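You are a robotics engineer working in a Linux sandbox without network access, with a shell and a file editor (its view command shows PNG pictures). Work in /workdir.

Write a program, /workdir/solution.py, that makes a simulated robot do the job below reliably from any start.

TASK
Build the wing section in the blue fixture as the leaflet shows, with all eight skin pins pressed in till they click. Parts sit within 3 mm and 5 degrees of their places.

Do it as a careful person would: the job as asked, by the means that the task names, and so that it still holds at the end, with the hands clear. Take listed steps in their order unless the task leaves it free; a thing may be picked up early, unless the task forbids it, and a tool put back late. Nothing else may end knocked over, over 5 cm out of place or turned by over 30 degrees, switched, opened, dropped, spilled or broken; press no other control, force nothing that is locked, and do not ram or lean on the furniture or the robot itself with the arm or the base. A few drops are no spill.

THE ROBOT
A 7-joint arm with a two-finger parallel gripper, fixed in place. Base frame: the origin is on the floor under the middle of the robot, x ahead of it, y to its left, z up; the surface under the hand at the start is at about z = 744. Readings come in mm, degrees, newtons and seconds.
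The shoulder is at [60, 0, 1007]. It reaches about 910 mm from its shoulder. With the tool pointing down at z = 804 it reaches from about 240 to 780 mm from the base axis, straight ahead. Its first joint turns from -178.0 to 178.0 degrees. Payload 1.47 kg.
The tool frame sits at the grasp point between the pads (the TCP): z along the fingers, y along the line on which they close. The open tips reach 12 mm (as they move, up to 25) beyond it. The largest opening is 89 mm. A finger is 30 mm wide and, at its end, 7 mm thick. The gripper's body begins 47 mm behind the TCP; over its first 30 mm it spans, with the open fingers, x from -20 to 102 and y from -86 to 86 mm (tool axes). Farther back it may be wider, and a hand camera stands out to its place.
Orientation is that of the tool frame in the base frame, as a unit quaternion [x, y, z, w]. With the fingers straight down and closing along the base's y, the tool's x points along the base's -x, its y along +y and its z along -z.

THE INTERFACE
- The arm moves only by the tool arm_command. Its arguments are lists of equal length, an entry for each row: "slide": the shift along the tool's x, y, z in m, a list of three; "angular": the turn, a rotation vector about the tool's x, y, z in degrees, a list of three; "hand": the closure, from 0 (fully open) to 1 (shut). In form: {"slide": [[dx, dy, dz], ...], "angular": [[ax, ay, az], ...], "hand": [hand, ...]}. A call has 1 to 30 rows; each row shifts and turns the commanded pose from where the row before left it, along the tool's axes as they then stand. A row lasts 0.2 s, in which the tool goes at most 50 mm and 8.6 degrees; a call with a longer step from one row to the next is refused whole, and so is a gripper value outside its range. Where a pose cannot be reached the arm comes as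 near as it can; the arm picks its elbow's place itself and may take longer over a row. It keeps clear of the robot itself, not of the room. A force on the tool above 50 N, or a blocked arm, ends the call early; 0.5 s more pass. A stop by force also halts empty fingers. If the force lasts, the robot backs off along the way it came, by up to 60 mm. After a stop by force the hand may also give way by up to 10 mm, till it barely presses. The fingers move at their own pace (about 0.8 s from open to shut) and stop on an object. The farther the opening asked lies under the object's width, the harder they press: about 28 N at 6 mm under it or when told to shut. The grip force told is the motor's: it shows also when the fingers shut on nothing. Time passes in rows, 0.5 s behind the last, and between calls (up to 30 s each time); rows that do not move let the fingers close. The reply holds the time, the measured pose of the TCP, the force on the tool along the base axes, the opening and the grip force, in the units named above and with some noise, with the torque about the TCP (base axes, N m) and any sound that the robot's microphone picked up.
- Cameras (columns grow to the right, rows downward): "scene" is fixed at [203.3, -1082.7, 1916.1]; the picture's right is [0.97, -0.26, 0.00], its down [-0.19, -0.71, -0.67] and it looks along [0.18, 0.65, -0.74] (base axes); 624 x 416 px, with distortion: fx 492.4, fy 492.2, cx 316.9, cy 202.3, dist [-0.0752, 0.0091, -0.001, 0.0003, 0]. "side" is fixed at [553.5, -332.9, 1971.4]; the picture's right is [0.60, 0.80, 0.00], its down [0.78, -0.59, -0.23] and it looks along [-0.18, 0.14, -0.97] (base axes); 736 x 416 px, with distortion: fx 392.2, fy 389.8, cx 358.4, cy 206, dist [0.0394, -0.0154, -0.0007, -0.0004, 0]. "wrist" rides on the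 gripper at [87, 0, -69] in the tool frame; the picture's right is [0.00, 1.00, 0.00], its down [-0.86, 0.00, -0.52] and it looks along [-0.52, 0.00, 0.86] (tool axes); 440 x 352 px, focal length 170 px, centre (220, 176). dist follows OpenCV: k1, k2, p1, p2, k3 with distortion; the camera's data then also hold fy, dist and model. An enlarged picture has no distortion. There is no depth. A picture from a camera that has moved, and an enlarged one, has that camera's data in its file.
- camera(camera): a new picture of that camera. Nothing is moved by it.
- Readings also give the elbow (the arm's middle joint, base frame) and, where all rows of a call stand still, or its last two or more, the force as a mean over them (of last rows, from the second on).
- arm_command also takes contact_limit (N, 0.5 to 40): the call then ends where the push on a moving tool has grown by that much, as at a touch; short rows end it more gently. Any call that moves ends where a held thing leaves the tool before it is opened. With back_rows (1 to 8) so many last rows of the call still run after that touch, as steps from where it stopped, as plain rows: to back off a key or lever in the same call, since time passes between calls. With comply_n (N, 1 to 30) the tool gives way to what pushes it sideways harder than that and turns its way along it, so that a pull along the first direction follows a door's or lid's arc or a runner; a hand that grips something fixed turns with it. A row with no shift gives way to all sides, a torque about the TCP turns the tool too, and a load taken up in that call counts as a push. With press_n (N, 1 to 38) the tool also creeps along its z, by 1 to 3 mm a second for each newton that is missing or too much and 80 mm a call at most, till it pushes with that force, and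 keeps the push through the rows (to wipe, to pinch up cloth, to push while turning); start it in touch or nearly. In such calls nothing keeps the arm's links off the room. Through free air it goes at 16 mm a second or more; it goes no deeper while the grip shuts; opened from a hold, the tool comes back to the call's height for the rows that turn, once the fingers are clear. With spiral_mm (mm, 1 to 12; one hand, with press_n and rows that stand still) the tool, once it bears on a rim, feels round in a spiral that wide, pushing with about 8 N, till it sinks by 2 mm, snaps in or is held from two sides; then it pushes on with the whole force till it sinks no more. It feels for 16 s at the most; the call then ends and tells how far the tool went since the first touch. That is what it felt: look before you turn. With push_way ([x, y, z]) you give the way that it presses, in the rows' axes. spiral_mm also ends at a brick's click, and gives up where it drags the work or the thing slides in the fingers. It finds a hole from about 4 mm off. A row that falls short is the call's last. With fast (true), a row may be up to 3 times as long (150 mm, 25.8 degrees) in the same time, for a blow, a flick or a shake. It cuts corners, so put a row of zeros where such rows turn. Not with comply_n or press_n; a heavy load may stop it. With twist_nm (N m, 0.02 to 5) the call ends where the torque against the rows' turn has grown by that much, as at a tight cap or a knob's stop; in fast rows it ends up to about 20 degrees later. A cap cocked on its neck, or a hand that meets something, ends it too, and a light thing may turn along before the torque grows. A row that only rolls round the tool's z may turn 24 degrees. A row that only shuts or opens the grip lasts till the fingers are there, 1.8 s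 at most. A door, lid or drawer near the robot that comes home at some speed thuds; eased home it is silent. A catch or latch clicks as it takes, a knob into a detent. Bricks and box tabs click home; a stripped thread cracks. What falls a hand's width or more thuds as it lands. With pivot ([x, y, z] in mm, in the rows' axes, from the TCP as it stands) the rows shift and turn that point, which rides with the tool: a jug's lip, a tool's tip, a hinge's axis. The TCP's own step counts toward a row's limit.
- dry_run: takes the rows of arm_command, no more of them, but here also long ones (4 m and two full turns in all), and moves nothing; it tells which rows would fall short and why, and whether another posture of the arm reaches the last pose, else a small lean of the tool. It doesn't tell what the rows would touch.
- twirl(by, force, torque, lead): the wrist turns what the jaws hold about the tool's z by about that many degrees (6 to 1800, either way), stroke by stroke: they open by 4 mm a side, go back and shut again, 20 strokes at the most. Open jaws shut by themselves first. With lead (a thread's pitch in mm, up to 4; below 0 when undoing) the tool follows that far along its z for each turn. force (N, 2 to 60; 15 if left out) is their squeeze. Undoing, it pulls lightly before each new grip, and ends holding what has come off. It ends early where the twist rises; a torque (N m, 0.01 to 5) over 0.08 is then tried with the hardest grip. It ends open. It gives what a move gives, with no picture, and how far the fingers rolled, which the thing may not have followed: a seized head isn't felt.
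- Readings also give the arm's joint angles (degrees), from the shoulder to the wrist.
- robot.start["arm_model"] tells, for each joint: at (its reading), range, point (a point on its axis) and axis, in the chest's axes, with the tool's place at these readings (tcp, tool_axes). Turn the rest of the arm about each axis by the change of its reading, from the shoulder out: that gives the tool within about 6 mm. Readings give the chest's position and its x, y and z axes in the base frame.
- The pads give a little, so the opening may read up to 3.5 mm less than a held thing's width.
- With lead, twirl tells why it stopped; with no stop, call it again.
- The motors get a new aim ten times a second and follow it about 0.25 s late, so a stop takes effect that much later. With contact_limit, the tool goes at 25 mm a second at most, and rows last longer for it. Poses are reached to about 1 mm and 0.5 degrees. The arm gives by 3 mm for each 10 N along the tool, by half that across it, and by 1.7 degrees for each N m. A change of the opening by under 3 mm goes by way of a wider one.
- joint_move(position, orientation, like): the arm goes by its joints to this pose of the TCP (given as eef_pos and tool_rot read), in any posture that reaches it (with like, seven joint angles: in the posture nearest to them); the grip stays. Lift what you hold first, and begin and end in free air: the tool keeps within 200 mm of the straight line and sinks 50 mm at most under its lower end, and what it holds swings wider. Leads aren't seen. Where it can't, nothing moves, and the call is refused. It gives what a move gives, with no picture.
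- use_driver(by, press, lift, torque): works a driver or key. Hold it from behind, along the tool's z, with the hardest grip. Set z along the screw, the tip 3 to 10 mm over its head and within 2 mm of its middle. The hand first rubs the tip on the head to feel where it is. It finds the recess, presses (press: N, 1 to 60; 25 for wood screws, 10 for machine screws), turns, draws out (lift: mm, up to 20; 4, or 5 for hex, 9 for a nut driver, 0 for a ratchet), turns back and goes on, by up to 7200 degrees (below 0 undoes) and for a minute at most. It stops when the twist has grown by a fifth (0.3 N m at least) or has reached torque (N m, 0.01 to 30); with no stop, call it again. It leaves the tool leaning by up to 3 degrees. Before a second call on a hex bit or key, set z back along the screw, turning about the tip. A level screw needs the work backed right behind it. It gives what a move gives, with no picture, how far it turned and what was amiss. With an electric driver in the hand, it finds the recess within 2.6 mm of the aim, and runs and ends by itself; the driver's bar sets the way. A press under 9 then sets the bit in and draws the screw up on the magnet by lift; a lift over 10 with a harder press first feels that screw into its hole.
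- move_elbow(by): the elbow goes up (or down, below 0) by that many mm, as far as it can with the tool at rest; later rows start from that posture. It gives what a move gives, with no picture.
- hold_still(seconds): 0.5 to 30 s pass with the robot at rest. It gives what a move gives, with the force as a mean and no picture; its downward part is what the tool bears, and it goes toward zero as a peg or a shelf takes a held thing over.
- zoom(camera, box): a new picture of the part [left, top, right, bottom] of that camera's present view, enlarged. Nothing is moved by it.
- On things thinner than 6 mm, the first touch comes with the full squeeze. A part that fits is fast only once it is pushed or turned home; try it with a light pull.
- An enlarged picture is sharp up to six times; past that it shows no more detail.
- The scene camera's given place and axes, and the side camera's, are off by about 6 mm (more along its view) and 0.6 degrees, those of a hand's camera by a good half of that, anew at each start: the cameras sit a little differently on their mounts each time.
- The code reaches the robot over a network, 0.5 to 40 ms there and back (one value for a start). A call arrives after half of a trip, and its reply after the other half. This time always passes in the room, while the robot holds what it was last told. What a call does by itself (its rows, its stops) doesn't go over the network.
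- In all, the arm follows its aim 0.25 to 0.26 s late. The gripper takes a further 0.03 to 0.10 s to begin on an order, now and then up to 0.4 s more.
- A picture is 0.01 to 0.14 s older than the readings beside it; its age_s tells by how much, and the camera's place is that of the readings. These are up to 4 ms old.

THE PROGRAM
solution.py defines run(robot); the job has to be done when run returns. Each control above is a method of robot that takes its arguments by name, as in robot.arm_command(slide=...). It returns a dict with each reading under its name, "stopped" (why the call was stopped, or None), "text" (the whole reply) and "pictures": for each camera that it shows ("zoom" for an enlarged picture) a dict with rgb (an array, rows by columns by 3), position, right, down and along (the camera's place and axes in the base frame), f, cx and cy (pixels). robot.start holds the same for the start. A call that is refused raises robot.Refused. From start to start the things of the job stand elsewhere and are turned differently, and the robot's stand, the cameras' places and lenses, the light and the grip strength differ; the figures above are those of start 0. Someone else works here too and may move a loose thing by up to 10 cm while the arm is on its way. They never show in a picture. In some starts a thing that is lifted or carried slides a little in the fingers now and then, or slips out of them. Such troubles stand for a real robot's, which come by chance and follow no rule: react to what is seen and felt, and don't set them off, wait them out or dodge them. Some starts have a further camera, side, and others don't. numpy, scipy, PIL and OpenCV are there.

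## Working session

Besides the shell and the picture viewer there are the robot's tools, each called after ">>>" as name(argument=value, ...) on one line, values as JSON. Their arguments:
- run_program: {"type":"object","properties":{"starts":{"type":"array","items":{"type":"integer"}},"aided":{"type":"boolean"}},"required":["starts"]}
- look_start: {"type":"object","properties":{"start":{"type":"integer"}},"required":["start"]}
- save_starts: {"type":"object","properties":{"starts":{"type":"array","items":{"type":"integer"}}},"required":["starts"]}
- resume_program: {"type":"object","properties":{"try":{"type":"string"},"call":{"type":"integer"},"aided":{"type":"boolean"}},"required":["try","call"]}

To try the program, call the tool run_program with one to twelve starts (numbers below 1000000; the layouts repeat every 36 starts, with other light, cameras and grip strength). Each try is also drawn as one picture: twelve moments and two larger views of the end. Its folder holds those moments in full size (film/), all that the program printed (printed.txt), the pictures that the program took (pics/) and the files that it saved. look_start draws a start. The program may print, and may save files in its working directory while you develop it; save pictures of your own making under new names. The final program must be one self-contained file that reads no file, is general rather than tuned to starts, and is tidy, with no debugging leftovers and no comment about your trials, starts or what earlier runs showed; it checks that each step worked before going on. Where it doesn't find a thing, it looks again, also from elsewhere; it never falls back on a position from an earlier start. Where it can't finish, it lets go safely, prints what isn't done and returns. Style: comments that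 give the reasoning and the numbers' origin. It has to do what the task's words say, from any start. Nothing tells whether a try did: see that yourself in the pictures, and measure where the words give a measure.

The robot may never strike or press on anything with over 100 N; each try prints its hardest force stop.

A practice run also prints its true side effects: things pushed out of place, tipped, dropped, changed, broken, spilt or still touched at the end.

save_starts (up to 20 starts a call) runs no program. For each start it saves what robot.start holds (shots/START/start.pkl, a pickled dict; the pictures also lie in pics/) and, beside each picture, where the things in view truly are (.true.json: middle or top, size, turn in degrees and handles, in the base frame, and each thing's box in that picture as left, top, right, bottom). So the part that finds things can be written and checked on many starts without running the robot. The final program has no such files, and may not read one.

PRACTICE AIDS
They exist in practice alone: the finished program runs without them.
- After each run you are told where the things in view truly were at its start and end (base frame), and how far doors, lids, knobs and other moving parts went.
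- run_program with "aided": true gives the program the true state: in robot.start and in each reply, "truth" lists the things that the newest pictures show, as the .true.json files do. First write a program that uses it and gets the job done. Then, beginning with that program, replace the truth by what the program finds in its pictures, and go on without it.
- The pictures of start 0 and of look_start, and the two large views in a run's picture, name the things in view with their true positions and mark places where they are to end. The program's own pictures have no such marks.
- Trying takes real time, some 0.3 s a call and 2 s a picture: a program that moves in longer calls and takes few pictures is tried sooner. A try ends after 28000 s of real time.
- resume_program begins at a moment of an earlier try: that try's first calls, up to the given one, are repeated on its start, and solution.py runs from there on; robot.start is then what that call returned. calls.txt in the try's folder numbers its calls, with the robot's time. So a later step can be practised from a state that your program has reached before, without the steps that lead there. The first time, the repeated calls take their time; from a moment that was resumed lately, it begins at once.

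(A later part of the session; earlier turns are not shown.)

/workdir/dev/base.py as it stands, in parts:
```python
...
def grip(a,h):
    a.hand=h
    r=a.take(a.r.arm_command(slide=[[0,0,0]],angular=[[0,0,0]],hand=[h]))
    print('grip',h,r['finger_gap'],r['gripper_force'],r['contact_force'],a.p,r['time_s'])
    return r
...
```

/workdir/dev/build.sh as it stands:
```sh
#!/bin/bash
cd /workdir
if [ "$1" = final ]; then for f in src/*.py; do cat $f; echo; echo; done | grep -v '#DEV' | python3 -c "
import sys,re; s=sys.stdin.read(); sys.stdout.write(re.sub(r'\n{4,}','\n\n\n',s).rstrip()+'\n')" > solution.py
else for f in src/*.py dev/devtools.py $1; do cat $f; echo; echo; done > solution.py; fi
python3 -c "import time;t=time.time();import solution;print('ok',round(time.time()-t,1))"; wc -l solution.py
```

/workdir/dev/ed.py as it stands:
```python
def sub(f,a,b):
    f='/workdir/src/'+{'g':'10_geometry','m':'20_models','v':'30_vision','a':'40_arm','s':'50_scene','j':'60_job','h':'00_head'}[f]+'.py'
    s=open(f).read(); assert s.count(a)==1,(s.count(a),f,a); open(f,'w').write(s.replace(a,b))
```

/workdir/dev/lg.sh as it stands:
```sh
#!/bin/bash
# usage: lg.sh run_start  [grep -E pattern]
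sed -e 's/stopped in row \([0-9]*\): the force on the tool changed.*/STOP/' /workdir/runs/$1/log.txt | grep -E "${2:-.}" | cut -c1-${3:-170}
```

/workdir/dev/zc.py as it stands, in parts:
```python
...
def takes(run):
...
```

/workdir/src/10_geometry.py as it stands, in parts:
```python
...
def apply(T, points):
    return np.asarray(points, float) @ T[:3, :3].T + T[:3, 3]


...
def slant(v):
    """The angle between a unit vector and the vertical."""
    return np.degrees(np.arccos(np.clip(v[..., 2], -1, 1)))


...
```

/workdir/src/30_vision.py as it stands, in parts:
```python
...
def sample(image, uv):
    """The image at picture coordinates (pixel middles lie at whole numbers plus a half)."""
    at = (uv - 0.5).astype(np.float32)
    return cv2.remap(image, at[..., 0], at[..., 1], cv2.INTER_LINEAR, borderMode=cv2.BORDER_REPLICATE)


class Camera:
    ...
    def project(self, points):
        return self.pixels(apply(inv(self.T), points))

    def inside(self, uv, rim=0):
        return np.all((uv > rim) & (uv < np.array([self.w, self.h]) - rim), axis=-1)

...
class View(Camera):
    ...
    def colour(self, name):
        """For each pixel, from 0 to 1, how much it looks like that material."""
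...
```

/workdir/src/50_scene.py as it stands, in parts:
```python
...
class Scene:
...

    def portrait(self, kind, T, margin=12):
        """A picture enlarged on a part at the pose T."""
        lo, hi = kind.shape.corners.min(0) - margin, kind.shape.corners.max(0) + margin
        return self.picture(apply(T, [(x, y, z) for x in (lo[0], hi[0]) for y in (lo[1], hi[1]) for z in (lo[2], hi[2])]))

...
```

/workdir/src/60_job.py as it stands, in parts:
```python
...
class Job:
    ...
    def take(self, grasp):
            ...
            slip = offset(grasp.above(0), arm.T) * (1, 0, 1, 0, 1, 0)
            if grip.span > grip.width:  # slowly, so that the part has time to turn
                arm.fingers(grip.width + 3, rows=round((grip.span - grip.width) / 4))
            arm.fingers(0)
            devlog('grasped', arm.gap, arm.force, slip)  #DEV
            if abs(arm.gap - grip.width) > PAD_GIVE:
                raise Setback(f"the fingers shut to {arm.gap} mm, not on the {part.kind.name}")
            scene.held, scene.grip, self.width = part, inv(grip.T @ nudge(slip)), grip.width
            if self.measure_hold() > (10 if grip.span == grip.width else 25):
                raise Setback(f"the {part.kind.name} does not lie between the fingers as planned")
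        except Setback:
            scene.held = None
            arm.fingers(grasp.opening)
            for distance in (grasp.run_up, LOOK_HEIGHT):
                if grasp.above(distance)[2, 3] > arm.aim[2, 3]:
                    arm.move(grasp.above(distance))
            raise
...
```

```bash
cd /workdir; export OMP_NUM_THREADS=1 OPENBLAS_NUM_THREADS=1; python3 - <<'E'
exec(open('dev/ed.py').read())
sub('s','''    def portrait(self, kind, T, margin=12):''','''    def runs_on(self):
        """Whether a held spar or stringer has no end where it should: moved along its length, it fits its long edges still.

        Across a real end the colour is lost, or the picture changes by 25 levels or more.
        """
        kind, T = self.held.kind, self.arm.T @ self.grip
        if kind not in (SPAR, STRINGER) or slant(T[:3, 2]) > 20:
            return False
        view, way = self.portrait(kind, T, margin=5), np.sign(self.grip[0, 0])
        uv = view.project(apply(view.tool @ self.grip, [[(way * x, y, kind.top) for y in (-4, 0, 4)] for x in (120, 124)]))
        inner, outer = np.median(sample(view.smooth, uv), 1)
        return view.inside(uv, 1).all() and norm(inner - outer) < 22 and sample(view.colour(kind.colour), uv)[1].min() > 0.5

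    def portrait(self, kind, T, margin=12):''')
sub('j','''(10 if grip.span == grip.width else 25):''','''(10 if grip.span == grip.width else 25) or scene.runs_on():''')
E
cat > dev/ze.py <<'E'
exec(open('dev/zc.py').read().split("if __name__")[0])
import collections; C=collections.Counter()
for run in sorted(os.path.basename(d) for b in ('020','025','028','029','030','031','032','037','038','039') for d in glob.glob(f'runs/{b}_*')):
    for t,v,sc,T,before,err,score in takes(run):
        sc.portrait=lambda *a,**k:v; sc.arm.T=v.tool; sc.grip=inv(v.tool)@T
        r=bool(sc.runs_on()); C[sc.held.kind.name,norm(err)>20,r]+=1
        if r: print(run,t,err)
print(C)
E
python3 dev/ze.py
```

```text
039_start129 214.8 [ 8.96 66.95 -0.43]
Counter({('spar', np.False_, False): 189, ('stringer', np.False_, False): 105, ('spar', np.True_, False): 1, ('stringer', np.True_, True): 1})
```

```bash
cd /workdir; dev/build.sh
```

```text
ok 0.4
2056 solution.py
```

>>> run_program(starts=[164,165,166,167,169,171,173,175,176,177,178,179], aided=true)

```text
start 164: the program ran to its end; ended at 604 s after 477 calls; force stops 0; side effects: none; picture: runs/040_start164/film.png
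truly, at the start (base frame, mm): wing rib middle [452.0, 388.0, 773.0], turned -90.0 degrees; wing rib middle [452.0, 354.0, 773.0], turned -90.0 degrees; wing rib middle [452.0, 320.0, 773.0], turned -90.0 degrees; wing rib middle [452.0, 286.0, 773.0], turned -90.0 degrees; wing rib middle [453.0, 252.0, 773.0], turned -90.0 degrees; wing spar middle [304.0, 15.0, 758.0], turned -84.0 degrees; stringer middle [588.0, 558.0, 746.0], turned 14.0 degrees; wing spar middle [456.0, -144.0, 758.0], turned 173.0 degrees; stringer middle [536.0, 436.0, 746.0], turned -7.0 degrees; skin panel middle [475.0, -284.0, 754.0], turned 175.0 degrees; skin pin middle [324.0, -402.0, 771.0], turned 0.0 degrees; skin pin middle [360.0, -402.0, 771.0], turned 0.0 degrees; skin pin middle [396.0, -402.0, 771.0], turned 0.0 degrees; skin pin middle [432.0, -402.0, 771.0], turned 0.0 degrees; skin pin middle [468.0, -402.0, 771.0], turned 0.0 degrees; skin pin middle [504.0, -402.0, 771.0], turned 0.0 degrees
truly, at the end (base frame, mm): wing rib middle [463.0, 151.0, 777.0], turned -90.0 degrees; wing rib middle [463.0, 103.0, 777.0], turned -90.0 degrees; wing rib middle [463.0, 55.0, 777.0], turned -90.0 degrees; wing rib middle [463.0, 7.0, 777.0], turned -90.0 degrees; wing rib middle [463.0, -41.0, 777.0], turned -90.0 degrees; wing spar middle [390.0, 55.0, 784.0], turned 90.0 degrees; stringer middle [430.0, 55.0, 796.0], turned 90.0 degrees; wing spar middle [511.0, 55.0, 784.0], turned -90.0 degrees; stringer middle [470.0, 54.0, 796.0], turned 90.0 degrees; skin panel middle [450.0, 55.0, 817.0], turned -90.0 degrees; skin pin middle [391.0, -17.0, 817.0], turned 45.0 degrees; skin pin middle [511.0, -17.0, 817.0], turned 45.0 degrees; skin pin middle [511.0, 31.0, 817.0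], turned 45.0 degrees; skin pin middle [390.0, 127.0, 817.0], turned 45.0 degrees; skin pin middle [510.0, 127.0, 817.0], turned 45.0 degrees; skin pin middle [510.0, 79.0, 817.0], turned 45.0 degrees
Trying again: the fingers met something on the way down to a stringer
Trying again: the skin slipped out of the fingers
The wing section is built and all eight pins are home.

start 165: the program ran to its end; ended at 526 s after 410 calls; force stops 0; side effects: none; picture: runs/040_start165/film.png
truly, at the start (base frame, mm): wing rib middle [223.0, 559.0, 773.0], turned -45.0 degrees; wing rib middle [247.0, 535.0, 773.0], turned -45.0 degrees; wing rib middle [271.0, 511.0, 773.0], turned -45.0 degrees; wing rib middle [295.0, 487.0, 773.0], turned -45.0 degrees; wing rib middle [319.0, 463.0, 773.0], turned -45.0 degrees; wing spar middle [586.0, 202.0, 758.0], turned 45.0 degrees; stringer middle [160.0, 601.0, 746.0], turned 47.0 degrees; wing spar middle [600.0, 146.0, 758.0], turned 40.0 degrees; stringer middle [116.0, 653.0, 746.0], turned -138.0 degrees; skin panel middle [728.0, 103.0, 754.0], turned 50.0 degrees; skin pin middle [690.0, -91.0, 771.0], turned 45.0 degrees; skin pin middle [716.0, -65.0, 771.0], turned 45.0 degrees; skin pin middle [741.0, -40.0, 771.0], turned 45.0 degrees; skin pin middle [767.0, -14.0, 771.0], turned 45.0 degrees; skin pin middle [792.0, 11.0, 771.0], turned 45.0 degrees; skin pin middle [817.0, 37.0, 771.0], turned 45.0 degrees
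truly, at the end (base frame, mm): wing rib middle [397.0, 398.0, 777.0], turned -45.0 degrees; wing rib middle [431.0, 364.0, 777.0], turned -45.0 degrees; wing rib middle [465.0, 330.0, 777.0], turned -45.0 degrees; wing rib middle [499.0, 296.0, 777.0], turned -45.0 degrees; wing rib middle [533.0, 262.0, 777.0], turned -45.0 degrees; wing spar middle [414.0, 279.0, 784.0], turned -45.0 degrees; stringer middle [471.0, 336.0, 796.0], turned -45.0 degrees; wing spar middle [499.0, 364.0, 784.0], turned -45.0 degrees; stringer middle [442.0, 307.0, 796.0], turned 135.0 degrees; skin panel middle [456.0, 321.0, 817.0], turned -45.0 degrees; skin pin middle [482.0, 381.0, 817.0], turned 90.0 degrees; skin pin middle [363.0, 330.0, 817.0], turned 45.0 degrees; skin pin middle [448.0, 415.0, 817.0], turned 46.0 degrees; skin pin middle [516.0, 347.0, 817.0], turned 90.0 degrees; skin pin middle [397.0, 296.0, 817.0], turned 45.0 degrees; skin pin middle [431.0, 262.0, 817.0], turned 90.0 degrees
The wing section is built and all eight pins are home.

start 166: the program ran to its end; ended at 702 s after 528 calls; force stops 0; side effects: none; picture: runs/040_start166/film.png
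truly, at the start (base frame, mm): wing rib middle [402.0, 338.0, 773.0], turned -90.0 degrees; wing rib middle [402.0, 304.0, 773.0], turned -90.0 degrees; wing rib middle [402.0, 270.0, 773.0], turned -90.0 degrees; wing rib middle [402.0, 236.0, 773.0], turned -90.0 degrees; wing rib middle [402.0, 202.0, 773.0], turned -90.0 degrees; wing spar middle [367.0, -200.0, 758.0], turned -4.0 degrees; stringer middle [461.0, 388.0, 746.0], turned 5.0 degrees; wing spar middle [596.0, -508.0, 758.0], turned 177.0 degrees; stringer middle [435.0, 476.0, 746.0], turned 24.0 degrees; skin panel middle [445.0, -323.0, 754.0], turned -173.0 degrees; skin pin middle [274.0, -452.0, 771.0], turned 0.0 degrees; skin pin middle [310.0, -452.0, 771.0], turned 0.0 degrees; skin pin middle [346.0, -452.0, 771.0], turned 0.0 degrees; skin pin middle [382.0, -452.0, 771.0], turned 0.0 degrees; skin pin middle [418.0, -452.0, 771.0], turned 0.0 degrees; skin pin middle [454.0, -452.0, 771.0], turned 0.0 degrees
truly, at the end (base frame, mm): wing rib middle [412.0, 53.0, 777.0], turned -90.0 degrees; wing rib middle [412.0, 5.0, 777.0], turned -90.0 degrees; wing rib middle [412.0, 101.0, 777.0], turned -90.0 degrees; wing rib middle [412.0, -43.0, 777.0], turned -90.0 degrees; wing rib middle [412.0, -91.0, 777.0], turned -90.0 degrees; wing spar middle [460.0, 5.0, 784.0], turned 90.0 degrees; stringer middle [380.0, 5.0, 796.0], turned 90.0 degrees; wing spar middle [340.0, 5.0, 784.0], turned 90.0 degrees; stringer middle [420.0, 4.0, 796.0], turned 90.0 degrees; skin panel middle [400.0, 5.0, 817.0], turned -90.0 degrees; skin pin middle [340.0, -67.0, 817.0], turned 45.0 degrees; skin pin middle [460.0, -67.0, 817.0], turned 45.0 degrees; skin pin middle [340.0, -19.0, 817.0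], turned 45.0 degrees; skin pin middle [460.0, -19.0, 817.0], turned 45.0 degrees; skin pin middle [340.0, 29.0, 817.0], turned 124.0 degrees; skin pin middle [460.0, 29.0, 817.0], turned 45.0 degrees
Trying again: stopped on the way: the held thing left the tool; the commanded pose is now the measured one
Trying again: stopped on the way: stopped in row 9: the held thing left the tool; the commanded pose is now the measured one
The wing section is built and all eight pins are home.

start 167: the program ran to its end; ended at 623 s after 487 calls; force stops 0; side effects: none; picture: runs/040_start167/film.png
truly, at the start (base frame, mm): wing rib middle [452.0, 288.0, 773.0], turned -90.0 degrees; wing rib middle [452.0, 254.0, 773.0], turned -90.0 degrees; wing rib middle [452.0, 220.0, 773.0], turned -90.0 degrees; wing rib middle [452.0, 186.0, 773.0], turned -90.0 degrees; wing rib middle [452.0, 152.0, 773.0], turned -90.0 degrees; wing spar middle [461.0, -211.0, 758.0], turned 1.0 degrees; stringer middle [601.0, 352.0, 746.0], turned -180.0 degrees; wing spar middle [486.0, -253.0, 758.0], turned 5.0 degrees; stringer middle [430.0, 431.0, 746.0], turned -169.0 degrees; skin panel middle [553.0, -389.0, 754.0], turned -174.0 degrees; skin pin middle [324.0, -502.0, 771.0], turned 0.0 degrees; skin pin middle [360.0, -502.0, 771.0], turned 0.0 degrees; skin pin middle [396.0, -502.0, 771.0], turned 0.0 degrees; skin pin middle [432.0, -502.0, 771.0], turned 0.0 degrees; skin pin middle [468.0, -502.0, 771.0], turned 0.0 degrees; skin pin middle [504.0, -502.0, 771.0], turned 0.0 degrees
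truly, at the end (base frame, mm): wing rib middle [462.0, 51.0, 777.0], turned -90.0 degrees; wing rib middle [462.0, 3.0, 777.0], turned -90.0 degrees; wing rib middle [462.0, -45.0, 777.0], turned -90.0 degrees; wing rib middle [462.0, -93.0, 777.0], turned -90.0 degrees; wing rib middle [462.0, -141.0, 777.0], turned -90.0 degrees; wing spar middle [390.0, -45.0, 784.0], turned -90.0 degrees; stringer middle [470.0, -45.0, 796.0], turned 90.0 degrees; wing spar middle [510.0, -45.0, 784.0], turned -90.0 degrees; stringer middle [430.0, -45.0, 796.0], turned 90.0 degrees; skin panel middle [450.0, -45.0, 817.0], turned 90.0 degrees; skin pin middle [510.0, -117.0, 817.0], turned 45.0 degrees; skin pin middle [390.0, -69.0, 817.0], turned 45.0 degrees; skin pin middle [510.0, -69.0, 817.0], turned 45.0 degrees; skin pin middle [390.0, -21.0, 817.0], turned 45.0 degrees; skin pin middle [510.0, -21.0, 817.0], turned 45.0 degrees; skin pin middle [390.0, 27.0, 817.0], turned 45.0 degrees
Trying again: stopped on the way: the held thing left the tool; the commanded pose is now the measured one
Trying again: the spar slipped out of the fingers
The wing section is built and all eight pins are home.

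start 169: the program ran to its end; ended at 545 s after 421 calls; force stops 0; side effects: none; picture: runs/040_start169/film.png
truly, at the start (base frame, mm): wing rib middle [187.0, 594.0, 773.0], turned -45.0 degrees; wing rib middle [211.0, 570.0, 773.0], turned -45.0 degrees; wing rib middle [235.0, 546.0, 773.0], turned -45.0 degrees; wing rib middle [259.0, 522.0, 773.0], turned -45.0 degrees; wing rib middle [283.0, 498.0, 773.0], turned -45.0 degrees; wing spar middle [540.0, 217.0, 758.0], turned 42.0 degrees; stringer middle [376.0, 619.0, 746.0], turned 133.0 degrees; wing spar middle [528.0, 152.0, 758.0], turned -134.0 degrees; stringer middle [121.0, 673.0, 746.0], turned 59.0 degrees; skin panel middle [731.0, 190.0, 754.0], turned 38.0 degrees; skin pin middle [655.0, -55.0, 771.0], turned 45.0 degrees; skin pin middle [680.0, -30.0, 771.0], turned 45.0 degrees; skin pin middle [706.0, -4.0, 771.0], turned 45.0 degrees; skin pin middle [731.0, 21.0, 771.0], turned 45.0 degrees; skin pin middle [757.0, 47.0, 771.0], turned 45.0 degrees; skin pin middle [782.0, 72.0, 771.0], turned 45.0 degrees
truly, at the end (base frame, mm): wing rib middle [361.0, 434.0, 777.0], turned -45.0 degrees; wing rib middle [395.0, 400.0, 777.0], turned -45.0 degrees; wing rib middle [429.0, 366.0, 777.0], turned -45.0 degrees; wing rib middle [463.0, 332.0, 777.0], turned -45.0 degrees; wing rib middle [497.0, 298.0, 777.0], turned -45.0 degrees; wing spar middle [378.0, 315.0, 784.0], turned -45.0 degrees; stringer middle [406.0, 343.0, 796.0], turned 135.0 degrees; wing spar middle [463.0, 400.0, 784.0], turned 135.0 degrees; stringer middle [434.0, 372.0, 796.0], turned -45.0 degrees; skin panel middle [420.0, 357.0, 817.0], turned -45.0 degrees; skin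 pin middle [480.0, 383.0, 817.0], turned 90.0 degrees; skin pin middle [361.0, 332.0, 817.0], turned 45.0 degrees; skin pin middle [446.0, 417.0, 817.0], turned 45.0 degrees; skin pin middle [327.0, 366.0, 817.0], turned 43.0 degrees; skin pin middle [412.0, 450.0, 817.0], turned 45.0 degrees; skin pin middle [395.0, 298.0, 817.0], turned 90.0 degrees
The wing section is built and all eight pins are home.

start 171: the program ran to its end; ended at 541 s after 416 calls; force stops 0; side effects: none; picture: runs/040_start171/film.png
truly, at the start (base frame, mm): wing rib middle [223.0, 559.0, 773.0], turned -45.0 degrees; wing rib middle [247.0, 535.0, 773.0], turned -45.0 degrees; wing rib middle [271.0, 511.0, 773.0], turned -45.0 degrees; wing rib middle [295.0, 487.0, 773.0], turned -45.0 degrees; wing rib middle [315.0, 459.0, 773.0], turned -45.0 degrees; wing spar middle [573.0, 181.0, 758.0], turned 44.0 degrees; stringer middle [149.0, 621.0, 746.0], turned 63.0 degrees; wing spar middle [598.0, 135.0, 758.0], turned 49.0 degrees; stringer middle [45.0, 652.0, 746.0], turned 52.0 degrees; skin panel middle [706.0, 82.0, 754.0], turned 40.0 degrees; skin pin middle [690.0, -91.0, 771.0], turned 45.0 degrees; skin pin middle [716.0, -65.0, 771.0], turned 45.0 degrees; skin pin middle [741.0, -40.0, 771.0], turned 45.0 degrees; skin pin middle [767.0, -14.0, 771.0], turned 45.0 degrees; skin pin middle [792.0, 11.0, 771.0], turned 45.0 degrees; skin pin middle [817.0, 37.0, 771.0], turned 45.0 degrees
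truly, at the end (base frame, mm): wing rib middle [397.0, 399.0, 777.0], turned -45.0 degrees; wing rib middle [431.0, 365.0, 777.0], turned -45.0 degrees; wing rib middle [499.0, 297.0, 777.0], turned -45.0 degrees; wing rib middle [533.0, 263.0, 777.0], turned -45.0 degrees; wing rib middle [465.0, 331.0, 777.0], turned -45.0 degrees; wing spar middle [414.0, 279.0, 784.0], turned 135.0 degrees; stringer middle [470.0, 336.0, 796.0], turned -45.0 degrees; wing spar middle [499.0, 364.0, 784.0], turned -45.0 degrees; stringer middle [442.0, 308.0, 796.0], turned -45.0 degrees; skin panel middle [456.0, 322.0, 817.0], turned -45.0 degrees; skin pin middle [482.0, 381.0, 817.0], turned 90.0 degrees; skin pin middle [363.0, 330.0, 817.0], turned 45.0 degrees; skin pin middle [448.0, 415.0, 817.0], turned 44.0 degrees; skin pin middle [516.0, 347.0, 817.0], turned 90.0 degrees; skin pin middle [397.0, 296.0, 817.0], turned 45.0 degrees; skin pin middle [431.0, 262.0, 817.0], turned 90.0 degrees
The wing section is built and all eight pins are home.

start 173: the program ran to its end; ended at 537 s after 412 calls; force stops 0; side effects: none; picture: runs/040_start173/film.png
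truly, at the start (base frame, mm): wing rib middle [152.0, 559.0, 773.0], turned -45.0 degrees; wing rib middle [176.0, 535.0, 773.0], turned -45.0 degrees; wing rib middle [200.0, 511.0, 773.0], turned -45.0 degrees; wing rib middle [224.0, 487.0, 773.0], turned -45.0 degrees; wing rib middle [248.0, 463.0, 773.0], turned -45.0 degrees; wing spar middle [270.0, 240.0, 758.0], turned -56.0 degrees; stringer middle [90.0, 568.0, 746.0], turned 51.0 degrees; wing spar middle [517.0, 177.0, 758.0], turned 51.0 degrees; stringer middle [107.0, 700.0, 746.0], turned 53.0 degrees; skin panel middle [689.0, 132.0, 754.0], turned 44.0 degrees; skin pin middle [619.0, -91.0, 771.0], turned 45.0 degrees; skin pin middle [645.0, -65.0, 771.0], turned 45.0 degrees; skin pin middle [670.0, -40.0, 771.0], turned 45.0 degrees; skin pin middle [696.0, -14.0, 771.0], turned 45.0 degrees; skin pin middle [721.0, 11.0, 771.0], turned 45.0 degrees; skin pin middle [747.0, 37.0, 771.0], turned 45.0 degrees
truly, at the end (base frame, mm): wing rib middle [326.0, 398.0, 777.0], turned -45.0 degrees; wing rib middle [360.0, 364.0, 777.0], turned -45.0 degrees; wing rib middle [394.0, 330.0, 777.0], turned -45.0 degrees; wing rib middle [428.0, 297.0, 777.0], turned -45.0 degrees; wing rib middle [462.0, 263.0, 777.0], turned -45.0 degrees; wing spar middle [428.0, 365.0, 784.0], turned -45.0 degrees; stringer middle [400.0, 336.0, 796.0], turned -45.0 degrees; wing spar middle [343.0, 279.0, 784.0], turned 135.0 degrees; stringer middle [371.0, 308.0, 796.0], turned 135.0 degrees; skin panel middle [386.0, 321.0, 817.0], turned -45.0 degrees; skin pin middle [360.0, 263.0, 817.0], turned 90.0 degrees; skin pin middle [445.0, 348.0, 817.0], turned 45.0 degrees; skin pin middle [326.0, 296.0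, 817.0], turned 46.0 degrees; skin pin middle [411.0, 381.0, 817.0], turned 45.0 degrees; skin pin middle [292.0, 330.0, 817.0], turned 46.0 degrees; skin pin middle [377.0, 415.0, 817.0], turned 45.0 degrees
The wing section is built and all eight pins are home.

start 175: the program ran to its end; ended at 559 s after 413 calls; force stops 0; side effects: none; picture: runs/040_start175/film.png
truly, at the start (base frame, mm): wing rib middle [402.0, 388.0, 773.0], turned -90.0 degrees; wing rib middle [402.0, 354.0, 773.0], turned -90.0 degrees; wing rib middle [402.0, 320.0, 773.0], turned -90.0 degrees; wing rib middle [402.0, 286.0, 773.0], turned -90.0 degrees; wing rib middle [402.0, 252.0, 773.0], turned -90.0 degrees; wing spar middle [388.0, -142.0, 758.0], turned 177.0 degrees; stringer middle [427.0, 429.0, 746.0], turned -5.0 degrees; wing spar middle [252.0, 16.0, 758.0], turned -94.0 degrees; stringer middle [411.0, 535.0, 746.0], turned 6.0 degrees; skin panel middle [420.0, -286.0, 754.0], turned 1.0 degrees; skin pin middle [274.0, -402.0, 771.0], turned 0.0 degrees; skin pin middle [310.0, -402.0, 771.0], turned 0.0 degrees; skin pin middle [346.0, -402.0, 771.0], turned 0.0 degrees; skin pin middle [382.0, -402.0, 771.0], turned 0.0 degrees; skin pin middle [418.0, -402.0, 771.0], turned 0.0 degrees; skin pin middle [454.0, -402.0, 771.0], turned 0.0 degrees
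truly, at the end (base frame, mm): wing rib middle [412.0, 151.0, 777.0], turned -90.0 degrees; wing rib middle [412.0, 103.0, 777.0], turned -90.0 degrees; wing rib middle [412.0, 55.0, 777.0], turned -90.0 degrees; wing rib middle [412.0, 7.0, 777.0], turned -90.0 degrees; wing rib middle [412.0, -41.0, 777.0], turned -90.0 degrees; wing spar middle [460.0, 55.0, 784.0], turned -90.0 degrees; stringer middle [380.0, 56.0, 796.0], turned -90.0 degrees; wing spar middle [340.0, 55.0, 784.0], turned 90.0 degrees; stringer middle [420.0, 55.0, 796.0], turned 90.0 degrees; skin panel middle [400.0, 55.0, 817.0], turned 90.0 degrees; skin pin middle [340.0, -17.0, 817.0], turned 45.0 degrees; skin pin middle [460.0, -17.0, 817.0], turned 45.0 degrees; skin pin middle [340.0, 31.0, 816.0], turned 45.0 degrees; skin pin middle [460.0, 31.0, 817.0], turned 45.0 degrees; skin pin middle [460.0, 79.0, 817.0], turned 45.0 degrees; skin pin middle [460.0, 127.0, 817.0], turned 45.0 degrees
The wing section is built and all eight pins are home.

start 176: the program ran to its end; ended at 637 s after 476 calls; force stops 0; side effects: none; picture: runs/040_start176/film.png
truly, at the start (base frame, mm): wing rib middle [452.0, 388.0, 773.0], turned -90.0 degrees; wing rib middle [452.0, 354.0, 773.0], turned -90.0 degrees; wing rib middle [452.0, 320.0, 773.0], turned -90.0 degrees; wing rib middle [452.0, 286.0, 773.0], turned -90.0 degrees; wing rib middle [452.0, 252.0, 773.0], turned -90.0 degrees; wing spar middle [437.0, -146.0, 758.0], turned -2.0 degrees; stringer middle [507.0, 462.0, 746.0], turned 11.0 degrees; wing spar middle [450.0, -179.0, 758.0], turned 0.0 degrees; stringer middle [434.0, 522.0, 746.0], turned -3.0 degrees; skin panel middle [512.0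, -282.0, 754.0], turned -178.0 degrees; skin pin middle [324.0, -402.0, 771.0], turned 0.0 degrees; skin pin middle [360.0, -402.0, 771.0], turned 0.0 degrees; skin pin middle [396.0, -402.0, 771.0], turned 0.0 degrees; skin pin middle [432.0, -402.0, 771.0], turned 0.0 degrees; skin pin middle [468.0, -402.0, 771.0], turned 0.0 degrees; skin pin middle [504.0, -402.0, 771.0], turned 0.0 degrees
truly, at the end (base frame, mm): wing rib middle [463.0, 151.0, 777.0], turned -90.0 degrees; wing rib middle [463.0, 103.0, 777.0], turned -90.0 degrees; wing rib middle [463.0, 55.0, 777.0], turned -90.0 degrees; wing rib middle [463.0, 7.0, 777.0], turned -90.0 degrees; wing rib middle [463.0, -41.0, 777.0], turned -90.0 degrees; wing spar middle [510.0, 55.0, 784.0], turned -90.0 degrees; stringer middle [470.0, 55.0, 796.0], turned 90.0 degrees; wing spar middle [390.0, 55.0, 784.0], turned 90.0 degrees; stringer middle [430.0, 55.0, 796.0], turned 90.0 degrees; skin panel middle [450.0, 55.0, 817.0], turned -90.0 degrees; skin pin middle [391.0, -17.0, 817.0], turned 45.0 degrees; skin pin middle [511.0, -17.0, 817.0], turned 45.0 degrees; skin pin middle [510.0, 31.0, 817.0], turned 45.0 degrees; skin pin middle [390.0, 127.0, 817.0], turned 45.0 degrees; skin pin middle [510.0, 127.0, 817.0], turned 45.0 degrees; skin pin middle [510.0, 79.0, 817.0], turned 45.0 degrees
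Trying again: the stringer slipped out of the fingers
Trying again: stopped on the way: the held thing left the tool; the commanded pose is now the measured one
The wing section is built and all eight pins are home.

start 177: the program ran to its end; ended at 642 s after 510 calls; force stops 0; side effects: none; picture: runs/040_start177/film.png
truly, at the start (base frame, mm): wing rib middle [452.0, 338.0, 773.0], turned -90.0 degrees; wing rib middle [452.0, 304.0, 773.0], turned -90.0 degrees; wing rib middle [452.0, 270.0, 773.0], turned -90.0 degrees; wing rib middle [452.0, 236.0, 773.0], turned -90.0 degrees; wing rib middle [452.0, 202.0, 773.0], turned -90.0 degrees; wing spar middle [506.0, -192.0, 758.0], turned 0.0 degrees; stringer middle [439.0, 379.0, 746.0], turned -6.0 degrees; wing spar middle [444.0, -225.0, 758.0], turned 0.0 degrees; stringer middle [447.0, 450.0, 746.0], turned 7.0 degrees; skin panel middle [419.0, -334.0, 754.0], turned -4.0 degrees; skin pin middle [324.0, -452.0, 771.0], turned 0.0 degrees; skin pin middle [360.0, -452.0, 771.0], turned 0.0 degrees; skin pin middle [396.0, -452.0, 771.0], turned 0.0 degrees; skin pin middle [432.0, -452.0, 771.0], turned 0.0 degrees; skin pin middle [468.0, -452.0, 771.0], turned 0.0 degrees; skin pin middle [504.0, -452.0, 771.0], turned 0.0 degrees
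truly, at the end (base frame, mm): wing rib middle [463.0, 53.0, 777.0], turned -90.0 degrees; wing rib middle [462.0, 5.0, 777.0], turned -90.0 degrees; wing rib middle [462.0, -43.0, 777.0], turned -90.0 degrees; wing rib middle [463.0, 101.0, 777.0], turned -90.0 degrees; wing rib middle [463.0, -91.0, 777.0], turned -90.0 degrees; wing spar middle [510.0, 5.0, 784.0], turned 90.0 degrees; stringer middle [430.0, 5.0, 796.0], turned -90.0 degrees; wing spar middle [390.0, 5.0, 784.0], turned 90.0 degrees; stringer middle [470.0, 5.0, 796.0], turned 90.0 degrees; skin panel middle [450.0, 5.0, 817.0], turned 90.0 degrees; skin pin middle [390.0, -67.0, 817.0], turned 45.0 degrees; skin pin middle [511.0, -67.0, 817.0], turned -45.0 degrees; skin pin middle [390.0, -19.0, 817.0], turned 44.0 degrees; skin pin middle [510.0, -19.0, 817.0], turned 45.0 degrees; skin pin middle [510.0, 29.0, 817.0], turned 45.0 degrees; skin pin middle [510.0, 77.0, 817.0], turned 45.0 degrees
Trying again: the rib slipped out of the fingers
Trying again: the pin slipped out of the fingers
The wing section is built and all eight pins are home.

start 178: the program ran to its end; ended at 626 s after 486 calls; force stops 0; side effects: none; picture: runs/040_start178/film.png
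truly, at the start (base frame, mm): wing rib middle [452.0, 338.0, 773.0], turned -90.0 degrees; wing rib middle [452.0, 304.0, 773.0], turned -90.0 degrees; wing rib middle [452.0, 270.0, 773.0], turned -90.0 degrees; wing rib middle [452.0, 236.0, 773.0], turned -90.0 degrees; wing rib middle [452.0, 202.0, 773.0], turned -90.0 degrees; wing spar middle [443.0, -196.0, 758.0], turned 12.0 degrees; stringer middle [431.0, 384.0, 746.0], turned -2.0 degrees; wing spar middle [282.0, -157.0, 758.0], turned 88.0 degrees; stringer middle [423.0, 446.0, 746.0], turned -1.0 degrees; skin panel middle [570.0, -335.0, 754.0], turned -1.0 degrees; skin pin middle [324.0, -452.0, 771.0], turned 0.0 degrees; skin pin middle [360.0, -452.0, 771.0], turned 0.0 degrees; skin pin middle [396.0, -452.0, 771.0], turned 0.0 degrees; skin pin middle [432.0, -452.0, 771.0], turned 0.0 degrees; skin pin middle [468.0, -452.0, 771.0], turned 0.0 degrees; skin pin middle [504.0, -452.0, 771.0], turned 0.0 degrees
truly, at the end (base frame, mm): wing rib middle [462.0, 101.0, 777.0], turned -90.0 degrees; wing rib middle [462.0, 53.0, 777.0], turned -90.0 degrees; wing rib middle [462.0, 5.0, 777.0], turned -90.0 degrees; wing rib middle [462.0, -43.0, 777.0], turned -90.0 degrees; wing rib middle [462.0, -91.0, 777.0], turned -90.0 degrees; wing spar middle [510.0, 5.0, 784.0], turned 90.0 degrees; stringer middle [470.0, 4.0, 796.0], turned 90.0 degrees; wing spar middle [390.0, 5.0, 784.0], turned -90.0 degrees; stringer middle [430.0, 4.0, 796.0], turned 90.0 degrees; skin panel middle [450.0, 4.0, 817.0], turned 90.0 degrees; skin pin middle [390.0, -67.0, 817.0], turned 45.0 degrees; skin pin middle [510.0, -67.0, 817.0], turned 45.0 degrees; skin pin middle [390.0, -19.0, 817.0],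 turned 45.0 degrees; skin pin middle [510.0, -19.0, 817.0], turned 45.0 degrees; skin pin middle [510.0, 29.0, 817.0], turned 45.0 degrees; skin pin middle [510.0, 77.0, 817.0], turned 45.0 degrees
Trying again: the stringer won't go into its place
The wing section is built and all eight pins are home.

start 179: the program ran to its end; ended at 532 s after 413 calls; force stops 0; side effects: none; picture: runs/040_start179/film.png
truly, at the start (base frame, mm): wing rib middle [452.0, 238.0, 773.0], turned -90.0 degrees; wing rib middle [452.0, 204.0, 773.0], turned -90.0 degrees; wing rib middle [452.0, 170.0, 773.0], turned -90.0 degrees; wing rib middle [452.0, 136.0, 773.0], turned -90.0 degrees; wing rib middle [452.0, 102.0, 773.0], turned -90.0 degrees; wing spar middle [266.0, -354.0, 758.0], turned -88.0 degrees; stringer middle [407.0, 285.0, 746.0], turned -176.0 degrees; wing spar middle [419.0, -268.0, 758.0], turned -7.0 degrees; stringer middle [419.0, 396.0, 746.0], turned -30.0 degrees; skin panel middle [447.0, -450.0, 754.0], turned -4.0 degrees; skin pin middle [324.0, -552.0, 771.0], turned 0.0 degrees; skin pin middle [360.0, -552.0, 771.0], turned 0.0 degrees; skin pin middle [396.0, -552.0, 771.0], turned 0.0 degrees; skin pin middle [432.0, -552.0, 771.0], turned 0.0 degrees; skin pin middle [468.0, -552.0, 771.0], turned 0.0 degrees; skin pin middle [504.0, -552.0, 771.0], turned 0.0 degrees
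truly, at the end (base frame, mm): wing rib middle [463.0, 1.0, 777.0], turned -90.0 degrees; wing rib middle [463.0, -47.0, 777.0], turned -90.0 degrees; wing rib middle [463.0, -95.0, 777.0], turned -90.0 degrees; wing rib middle [463.0, -143.0, 777.0], turned -90.0 degrees; wing rib middle [463.0, -191.0, 777.0], turned -90.0 degrees; wing spar middle [510.0, -95.0, 784.0], turned -90.0 degrees; stringer middle [470.0, -94.0, 796.0], turned 90.0 degrees; wing spar middle [390.0, -95.0, 784.0], turned 90.0 degrees; stringer middle [430.0, -95.0, 796.0], turned -90.0 degrees; skin panel middle [450.0, -95.0, 817.0], turned -90.0 degrees; skin pin middle [510.0, -119.0, 817.0], turned 45.0 degrees; skin pin middle [390.0, -71.0, 817.0], turned 45.0 degrees; skin pin middle [510.0, -71.0, 817.0], turned 45.0 degrees; skin pin middle [390.0, -23.0, 817.0], turned 45.0 degrees; skin pin middle [510.0, -23.0, 817.0], turned 45.0 degrees; skin pin middle [390.0, -119.0, 817.0], turned 45.0 degrees
The wing section is built and all eight pins are home.
```

```bash
cd /workdir; dev/lg.sh 040_start178 . 170 | awk '/plan stringer/{f=1} /plan skin/{f=0} f' | grep -v blob | head -75
```

```text
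214.4 plan stringer -19. 379. -6  grip 24. 0. 21  z 0. -0. -1  w 12 roll 0 slant 0 open 26 cost 0.46
220.0 hover stringer 0.08 0.42 0.01 0. 0. 0.1 0.91
220.0  truth-est 0.01 -0.11 0.14 -2.00 0
225.2 grasped 11.90 -0.9 -0.4 -0.3 0.36 0. 1.29 -0. 0.21 -0. 
225.2 hold 0.31 0.13 0.06 0. -0.19 0.04 0.85
225.2  truth-est -0.25 0.02 0.02 -2.00 0
231.3 hold 0.13 0.04 0.05 -0. -0.16 0.05 0.93
231.3  truth-est -1.15 -0.14 -0.49 90.00 0
235.3 hold 0.2 0.03 0.1 0. -0.48 -0.07 0.93
235.3  truth-est -0.91 0.68 0.7 90.00 0
235.3 in 0, 0 0.25 -0.44 -0.1 -0.16 0.08 -0.16 short 0 0.2 0.3 0.9 True
241.4 seated stringer -0.97 -0.16 1.09 -1.48 -0.04 0.03 0.75
241.4  truth-est 0.31 0.42 -0.49 90.00 0
241.4 plan stringer -27. 441. -6  grip 24. 0. 21  z 0. -0. -1  w 12 roll 0 slant 0 open 26 cost 0.48
246.3 hover stringer 0.27 -0.51 0.06 -0. 0.02 0.04 0.86
246.3  truth-est -0.35 0.47 0.72 -1.00 0
251.2 grasped 11.80 0.3 0. 1.4 0.38 0. 0.88 -0. -0.3 -0. 
251.2 hold -0.15 0.1 0.12 0. -0.26 0. 0.83
251.2  truth-est -0.71 -0.18 -0.37 -1.00 0
257.2 hold 0.11 0.05 0.11 0. -0.36 0.04 0.88
257.2  truth-est -0.44 -0.23 -0.31 90.00 0
261.0  scanned 0.66 0. 0.5 -0. -2.86 -0.02 0.92 0.99
261.0 hold 0.5 0.01 0.62 -0. -3.33 0.03 0.99
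261.0  truth-est -0.71 0.37 -0.61 90.00 2
261.0 in 0, 0 0.08 -0.12 5.16 0.16 3.65 -0.05 short 0 -0.8 -0.3 0.6 True
262.4 hold 0.14 0.06 0.01 0. -0.09 -0.03 0.95
262.4  truth-est -0.29 -0.22 -0.01 90.00 2
264.8 hold -0.04 -0.05 0.07 -0. -0.33 0.03 0.96
264.8  truth-est -0.9 -0.16 0.45 90.00 0
264.8 in 0, 0 -0.78 -0.6 11.14 0.17 0.83 -0.14 short 0 -0.1 0.5 0.2 True
265.9 hold 0.04 0.01 0.04 0. -0.2 -0.01 0.94
265.9  truth-est -0.41 0.53 0.1 90.00 1
268.4 hold 0.03 -0. 0.04 -0. -0.23 0.01 0.91
268.4  truth-est -1.37 -0.23 -0. 90.00 1
268.4 in 1.5, 0 0.7 -0.53 10.59 0.09 0.38 -0.15 short 0 0.1 -0.2 0.1 True
269.6 hold -0.01 0. 0.03 0. -0.16 -0.01 0.95
269.6  truth-est -1.26 0.78 0.26 90.00 1
271.9 hold -0.07 0.02 0.08 0.01 -0.4 -0.11 0.95
271.9  truth-est -0.74 0.32 0.94 90.00 1
271.9 in -1.5, 0 -2.94 -1.07 10.65 0.08 0.78 0.13 short 0 -1.1 -0.5 -1.2 True
273.1 hold 0.09 -0. 0.06 0. -0.32 -0. 0.92
273.1  truth-est -1.05 0.14 0.48 90.00 0
275.4 hold 0.07 0.06 0.06 -0. -0.32 0.03 0.94
275.4  truth-est -0.75 0.49 0.75 90.00 0
275.4 in 0, 1.5 -0.93 1.76 11.83 -0. 0.7 0.1 short 0 0.1 0.8 1.1 True
276.5 hold 0.09 0. 0.03 0. -0.16 -0. 0.95
276.5  truth-est -0.58 0.74 0.26 90.00 1
278.9 hold -0.02 -0.12 0.05 -0.01 -0.33 0.07 0.94
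278.9  truth-est -0.71 -0.11 0.74 90.00 0
278.9 in 0, -1.5 -1.97 -2.65 11.85 -0.26 0.63 0.18 short 0 1. 1. 0.8 True
280.1 hold 0.08 0.01 0.03 -0. -0.21 0.01 0.93
280.1  truth-est -1.25 -0.37 1.22 90.00 1
280.1 SETBACK the stringer won't go into its place
285.0 hold -0.17 0.04 0.06 0.01 -0.16 -0.05 0.90
285.0  truth-est -1.06 0.36 0.84 -1.00 1
290.6 hold 0.02 -0.08 0.04 0.01 -0.15 -0.06 0.87
290.6  truth-est -0.99 0.11 1.02 -1.00 0
290.6 in 0, 0 0.25 0.72 -1.41 0.28 0.59 0.07 short 0 -0.4 0.5 2.9 False
307.1  flat 0.74 0.74 -0.01 -0.08 1. 
318.7  flat 0.79 0.80 0. 0.01 1. 
318.7 hunt stringer -27.53 440.07 -6. -0. 0. 1  0.79
318.7  truth-est 0.15 0.26 0.6 -1.00 0
318.7 plan stringer -28. 440. -6  grip -24. 0. 21  z 0. -0. -1  w 12 roll 0 slant 0 open 26 cost 2.50
323.0 hover stringer -0.22 0.01 -0.01 0. 0. 0.05 0.87
323.0  truth-est 0.37 0.25 0.6 -1.00 0
328.3 grasped 12.30 -0.1 -0.3 1.8 -0.72 0. 0.72 -0. -0.34 0. 
328.3  scanned 1.36 -0.01 1.68 -0. -0.35 0. 0.80 0.84
328.3 hold 1.36 0.07 1.82 -0. -0.72 -0.07 0.84
328.3  truth-est -0.85 -0.16 1.83 -1.00 0
334.5 hold 0.04 0.14 0.12 0. 0.01 0.09 0.87
334.5  truth-est -0.74 0.36 1.75 90.00 1
338.5 hold -0.02 0.01 0.04 0. -0.44 0.01 0.93
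338.5  truth-est -1.04 0.49 1.96 90.00 0
338.5 in 0, 0 0.35 -0.24 -1.38 0. 0.65 0.07 short 0 -0.2 0.7 1.2 True
344.5 seated stringer -0.49 -0.16 -0.13 0.82 0.17 0.11 0.87
```

```bash
cd /workdir && cat dev/build.sh && wc -l src/* && sed -n 1,80p src/60_job*
```

```text
#!/bin/bash
cd /workdir
if [ "$1" = final ]; then for f in src/*.py; do cat $f; echo; echo; done | grep -v '#DEV' | python3 -c "
import sys,re; s=sys.stdin.read(); sys.stdout.write(re.sub(r'\n{4,}','\n\n\n',s).rstrip()+'\n')" > solution.py
else for f in src/*.py dev/devtools.py $1; do cat $f; echo; echo; done > solution.py; fi
python3 -c "import time;t=time.time();import solution;print('ok',round(time.time()-t,1))"; wc -l solution.py
    16 src/00_head.py
   155 src/10_geometry.py
   269 src/20_models.py
   351 src/30_vision.py
   125 src/40_arm.py
   381 src/50_scene.py
   691 src/60_job.py
  1988 total
# ---------------------------------------------------------------- the job

LOOK_HEIGHT = 110  # from this far over its grip the camera sees a whole part
CARRY = 85  # a carried part's underside goes this high over the fixture's plate: 20 over the dowels
TOUCH = 8  # N; ends a descent, well under the 16 N at which a part slides in the fingers
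HOME = 4.5  # the guides stop a misplaced part 7 mm or more above its seat; its height in the hand is good to 3
MOST_TRIES, MOST_SETBACKS = 70, 12  # the 18 parts take 18 tries if all goes well
MOST_GRASPS = 10  # a part that has been taken so often is moved about no more
STEEPEST = 63  # degrees from the vertical; a flatter hand scrapes the bench, and a flatter part is pushed away, not stood up
# Where to try next when a part lands on its guides; their chamfers catch about 2 mm.
FEEL = [(0, 0), (0, 0), (1.5, 0), (-1.5, 0), (0, 1.5), (0, -1.5)]


def way_up(T):
    """The steepest way for a hand at T that keeps a part between its open fingers."""
    return unit((0, 0, 1) - T[2, 1] * T[:3, 1])


class Grasp:
    """A plan for one part: the grip, the opening, the way up from there, and the pose to bring it to."""

    def __init__(self, part, grip, opening, up, run_up, cost):
        self.part, self.grip, self.opening, self.up, self.run_up, self.cost = part, grip, opening, up, run_up, cost
        self.goal = self.purpose = None  # "seat", "stand" (a slot to take it from afresh) or "aside" (on the bench)
        self.outcome = None  # how a part that is put aside will come to rest

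    def above(self, distance):
        """The tool's pose on its way to the grip. It comes straight down but for the run-up, which saves reach."""
        slanted = min(distance, self.run_up)
        return pose(slanted * self.up) @ shift(z=distance - slanted) @ self.part.T @ self.grip.start


class Job:
    def __init__(self, robot):
        self.robot = robot
        self.arm = Arm(robot)
        self.scene = Scene(robot, self.arm)
        self.width = 0  # of the held part between the pads
        self.setbacks = 0
        self.blocked = []  # poses that the hand could not get down to

    def is_blocked(self, T):
        return any(norm(offset(T, other)) < 4 for other in self.blocked)

    # ---- getting about

    def travel(self, goal):
        """Go by the joints to a pose in free air, by way of a point further in or higher up if something is in the way."""
        arm, scene = self.arm, self.scene
        q_goal = arm.posture(goal)
        if q_goal is None:
            raise Setback("a pose is out of reach")
        route = [(goal, q_goal)]
        if scene.bench is not None:
            relief, points = scene.relief(scene.bench, 700), hand_points(np.eye(4), arm.gap)[::3]
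            if scene.held:
                points = np.vstack([points, apply(scene.grip, scene.held.kind.shape.points[::2])])

            def room(legs):
                stops = [arm.joints] + [q for _, q in legs]
                return min(relief.room(apply(arm.forward(a + s * (b - a))[0], points), 12)
                           for a, b in zip(stops, stops[1:]) for s in np.linspace(0, 1, 14)[1:-1])

            middle, best = arm.forward((arm.joints + q_goal) / 2)[0], room(route)
            for inward, up in ((0, 50), (80, 20), (80, 90), (160, 40), (160, 140), (100, 220), (220, 240)):
                if best > 8:
                    break
                via = pose(-inward * arm.outward(middle[:3, 3]) + (0, 0, up)) @ middle
                if arm.reaches(via):
                    detour = [(via, arm.posture(via)), (goal, q_goal)]
                    if room(detour) > best:
                        route, best = detour, room(detour)
            if len(route) > 1 or best < 8: devlog('route', len(route), best)  #DEV
        devdrop(self, 'travel', route)  #DEV
        for T, q in route:
            arm.swing(T, q)
            if arm.stopped:
                raise Setback("stopped on the way: " + arm.stopped)

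    def look(self, target, distance, yaw, pitch):
```

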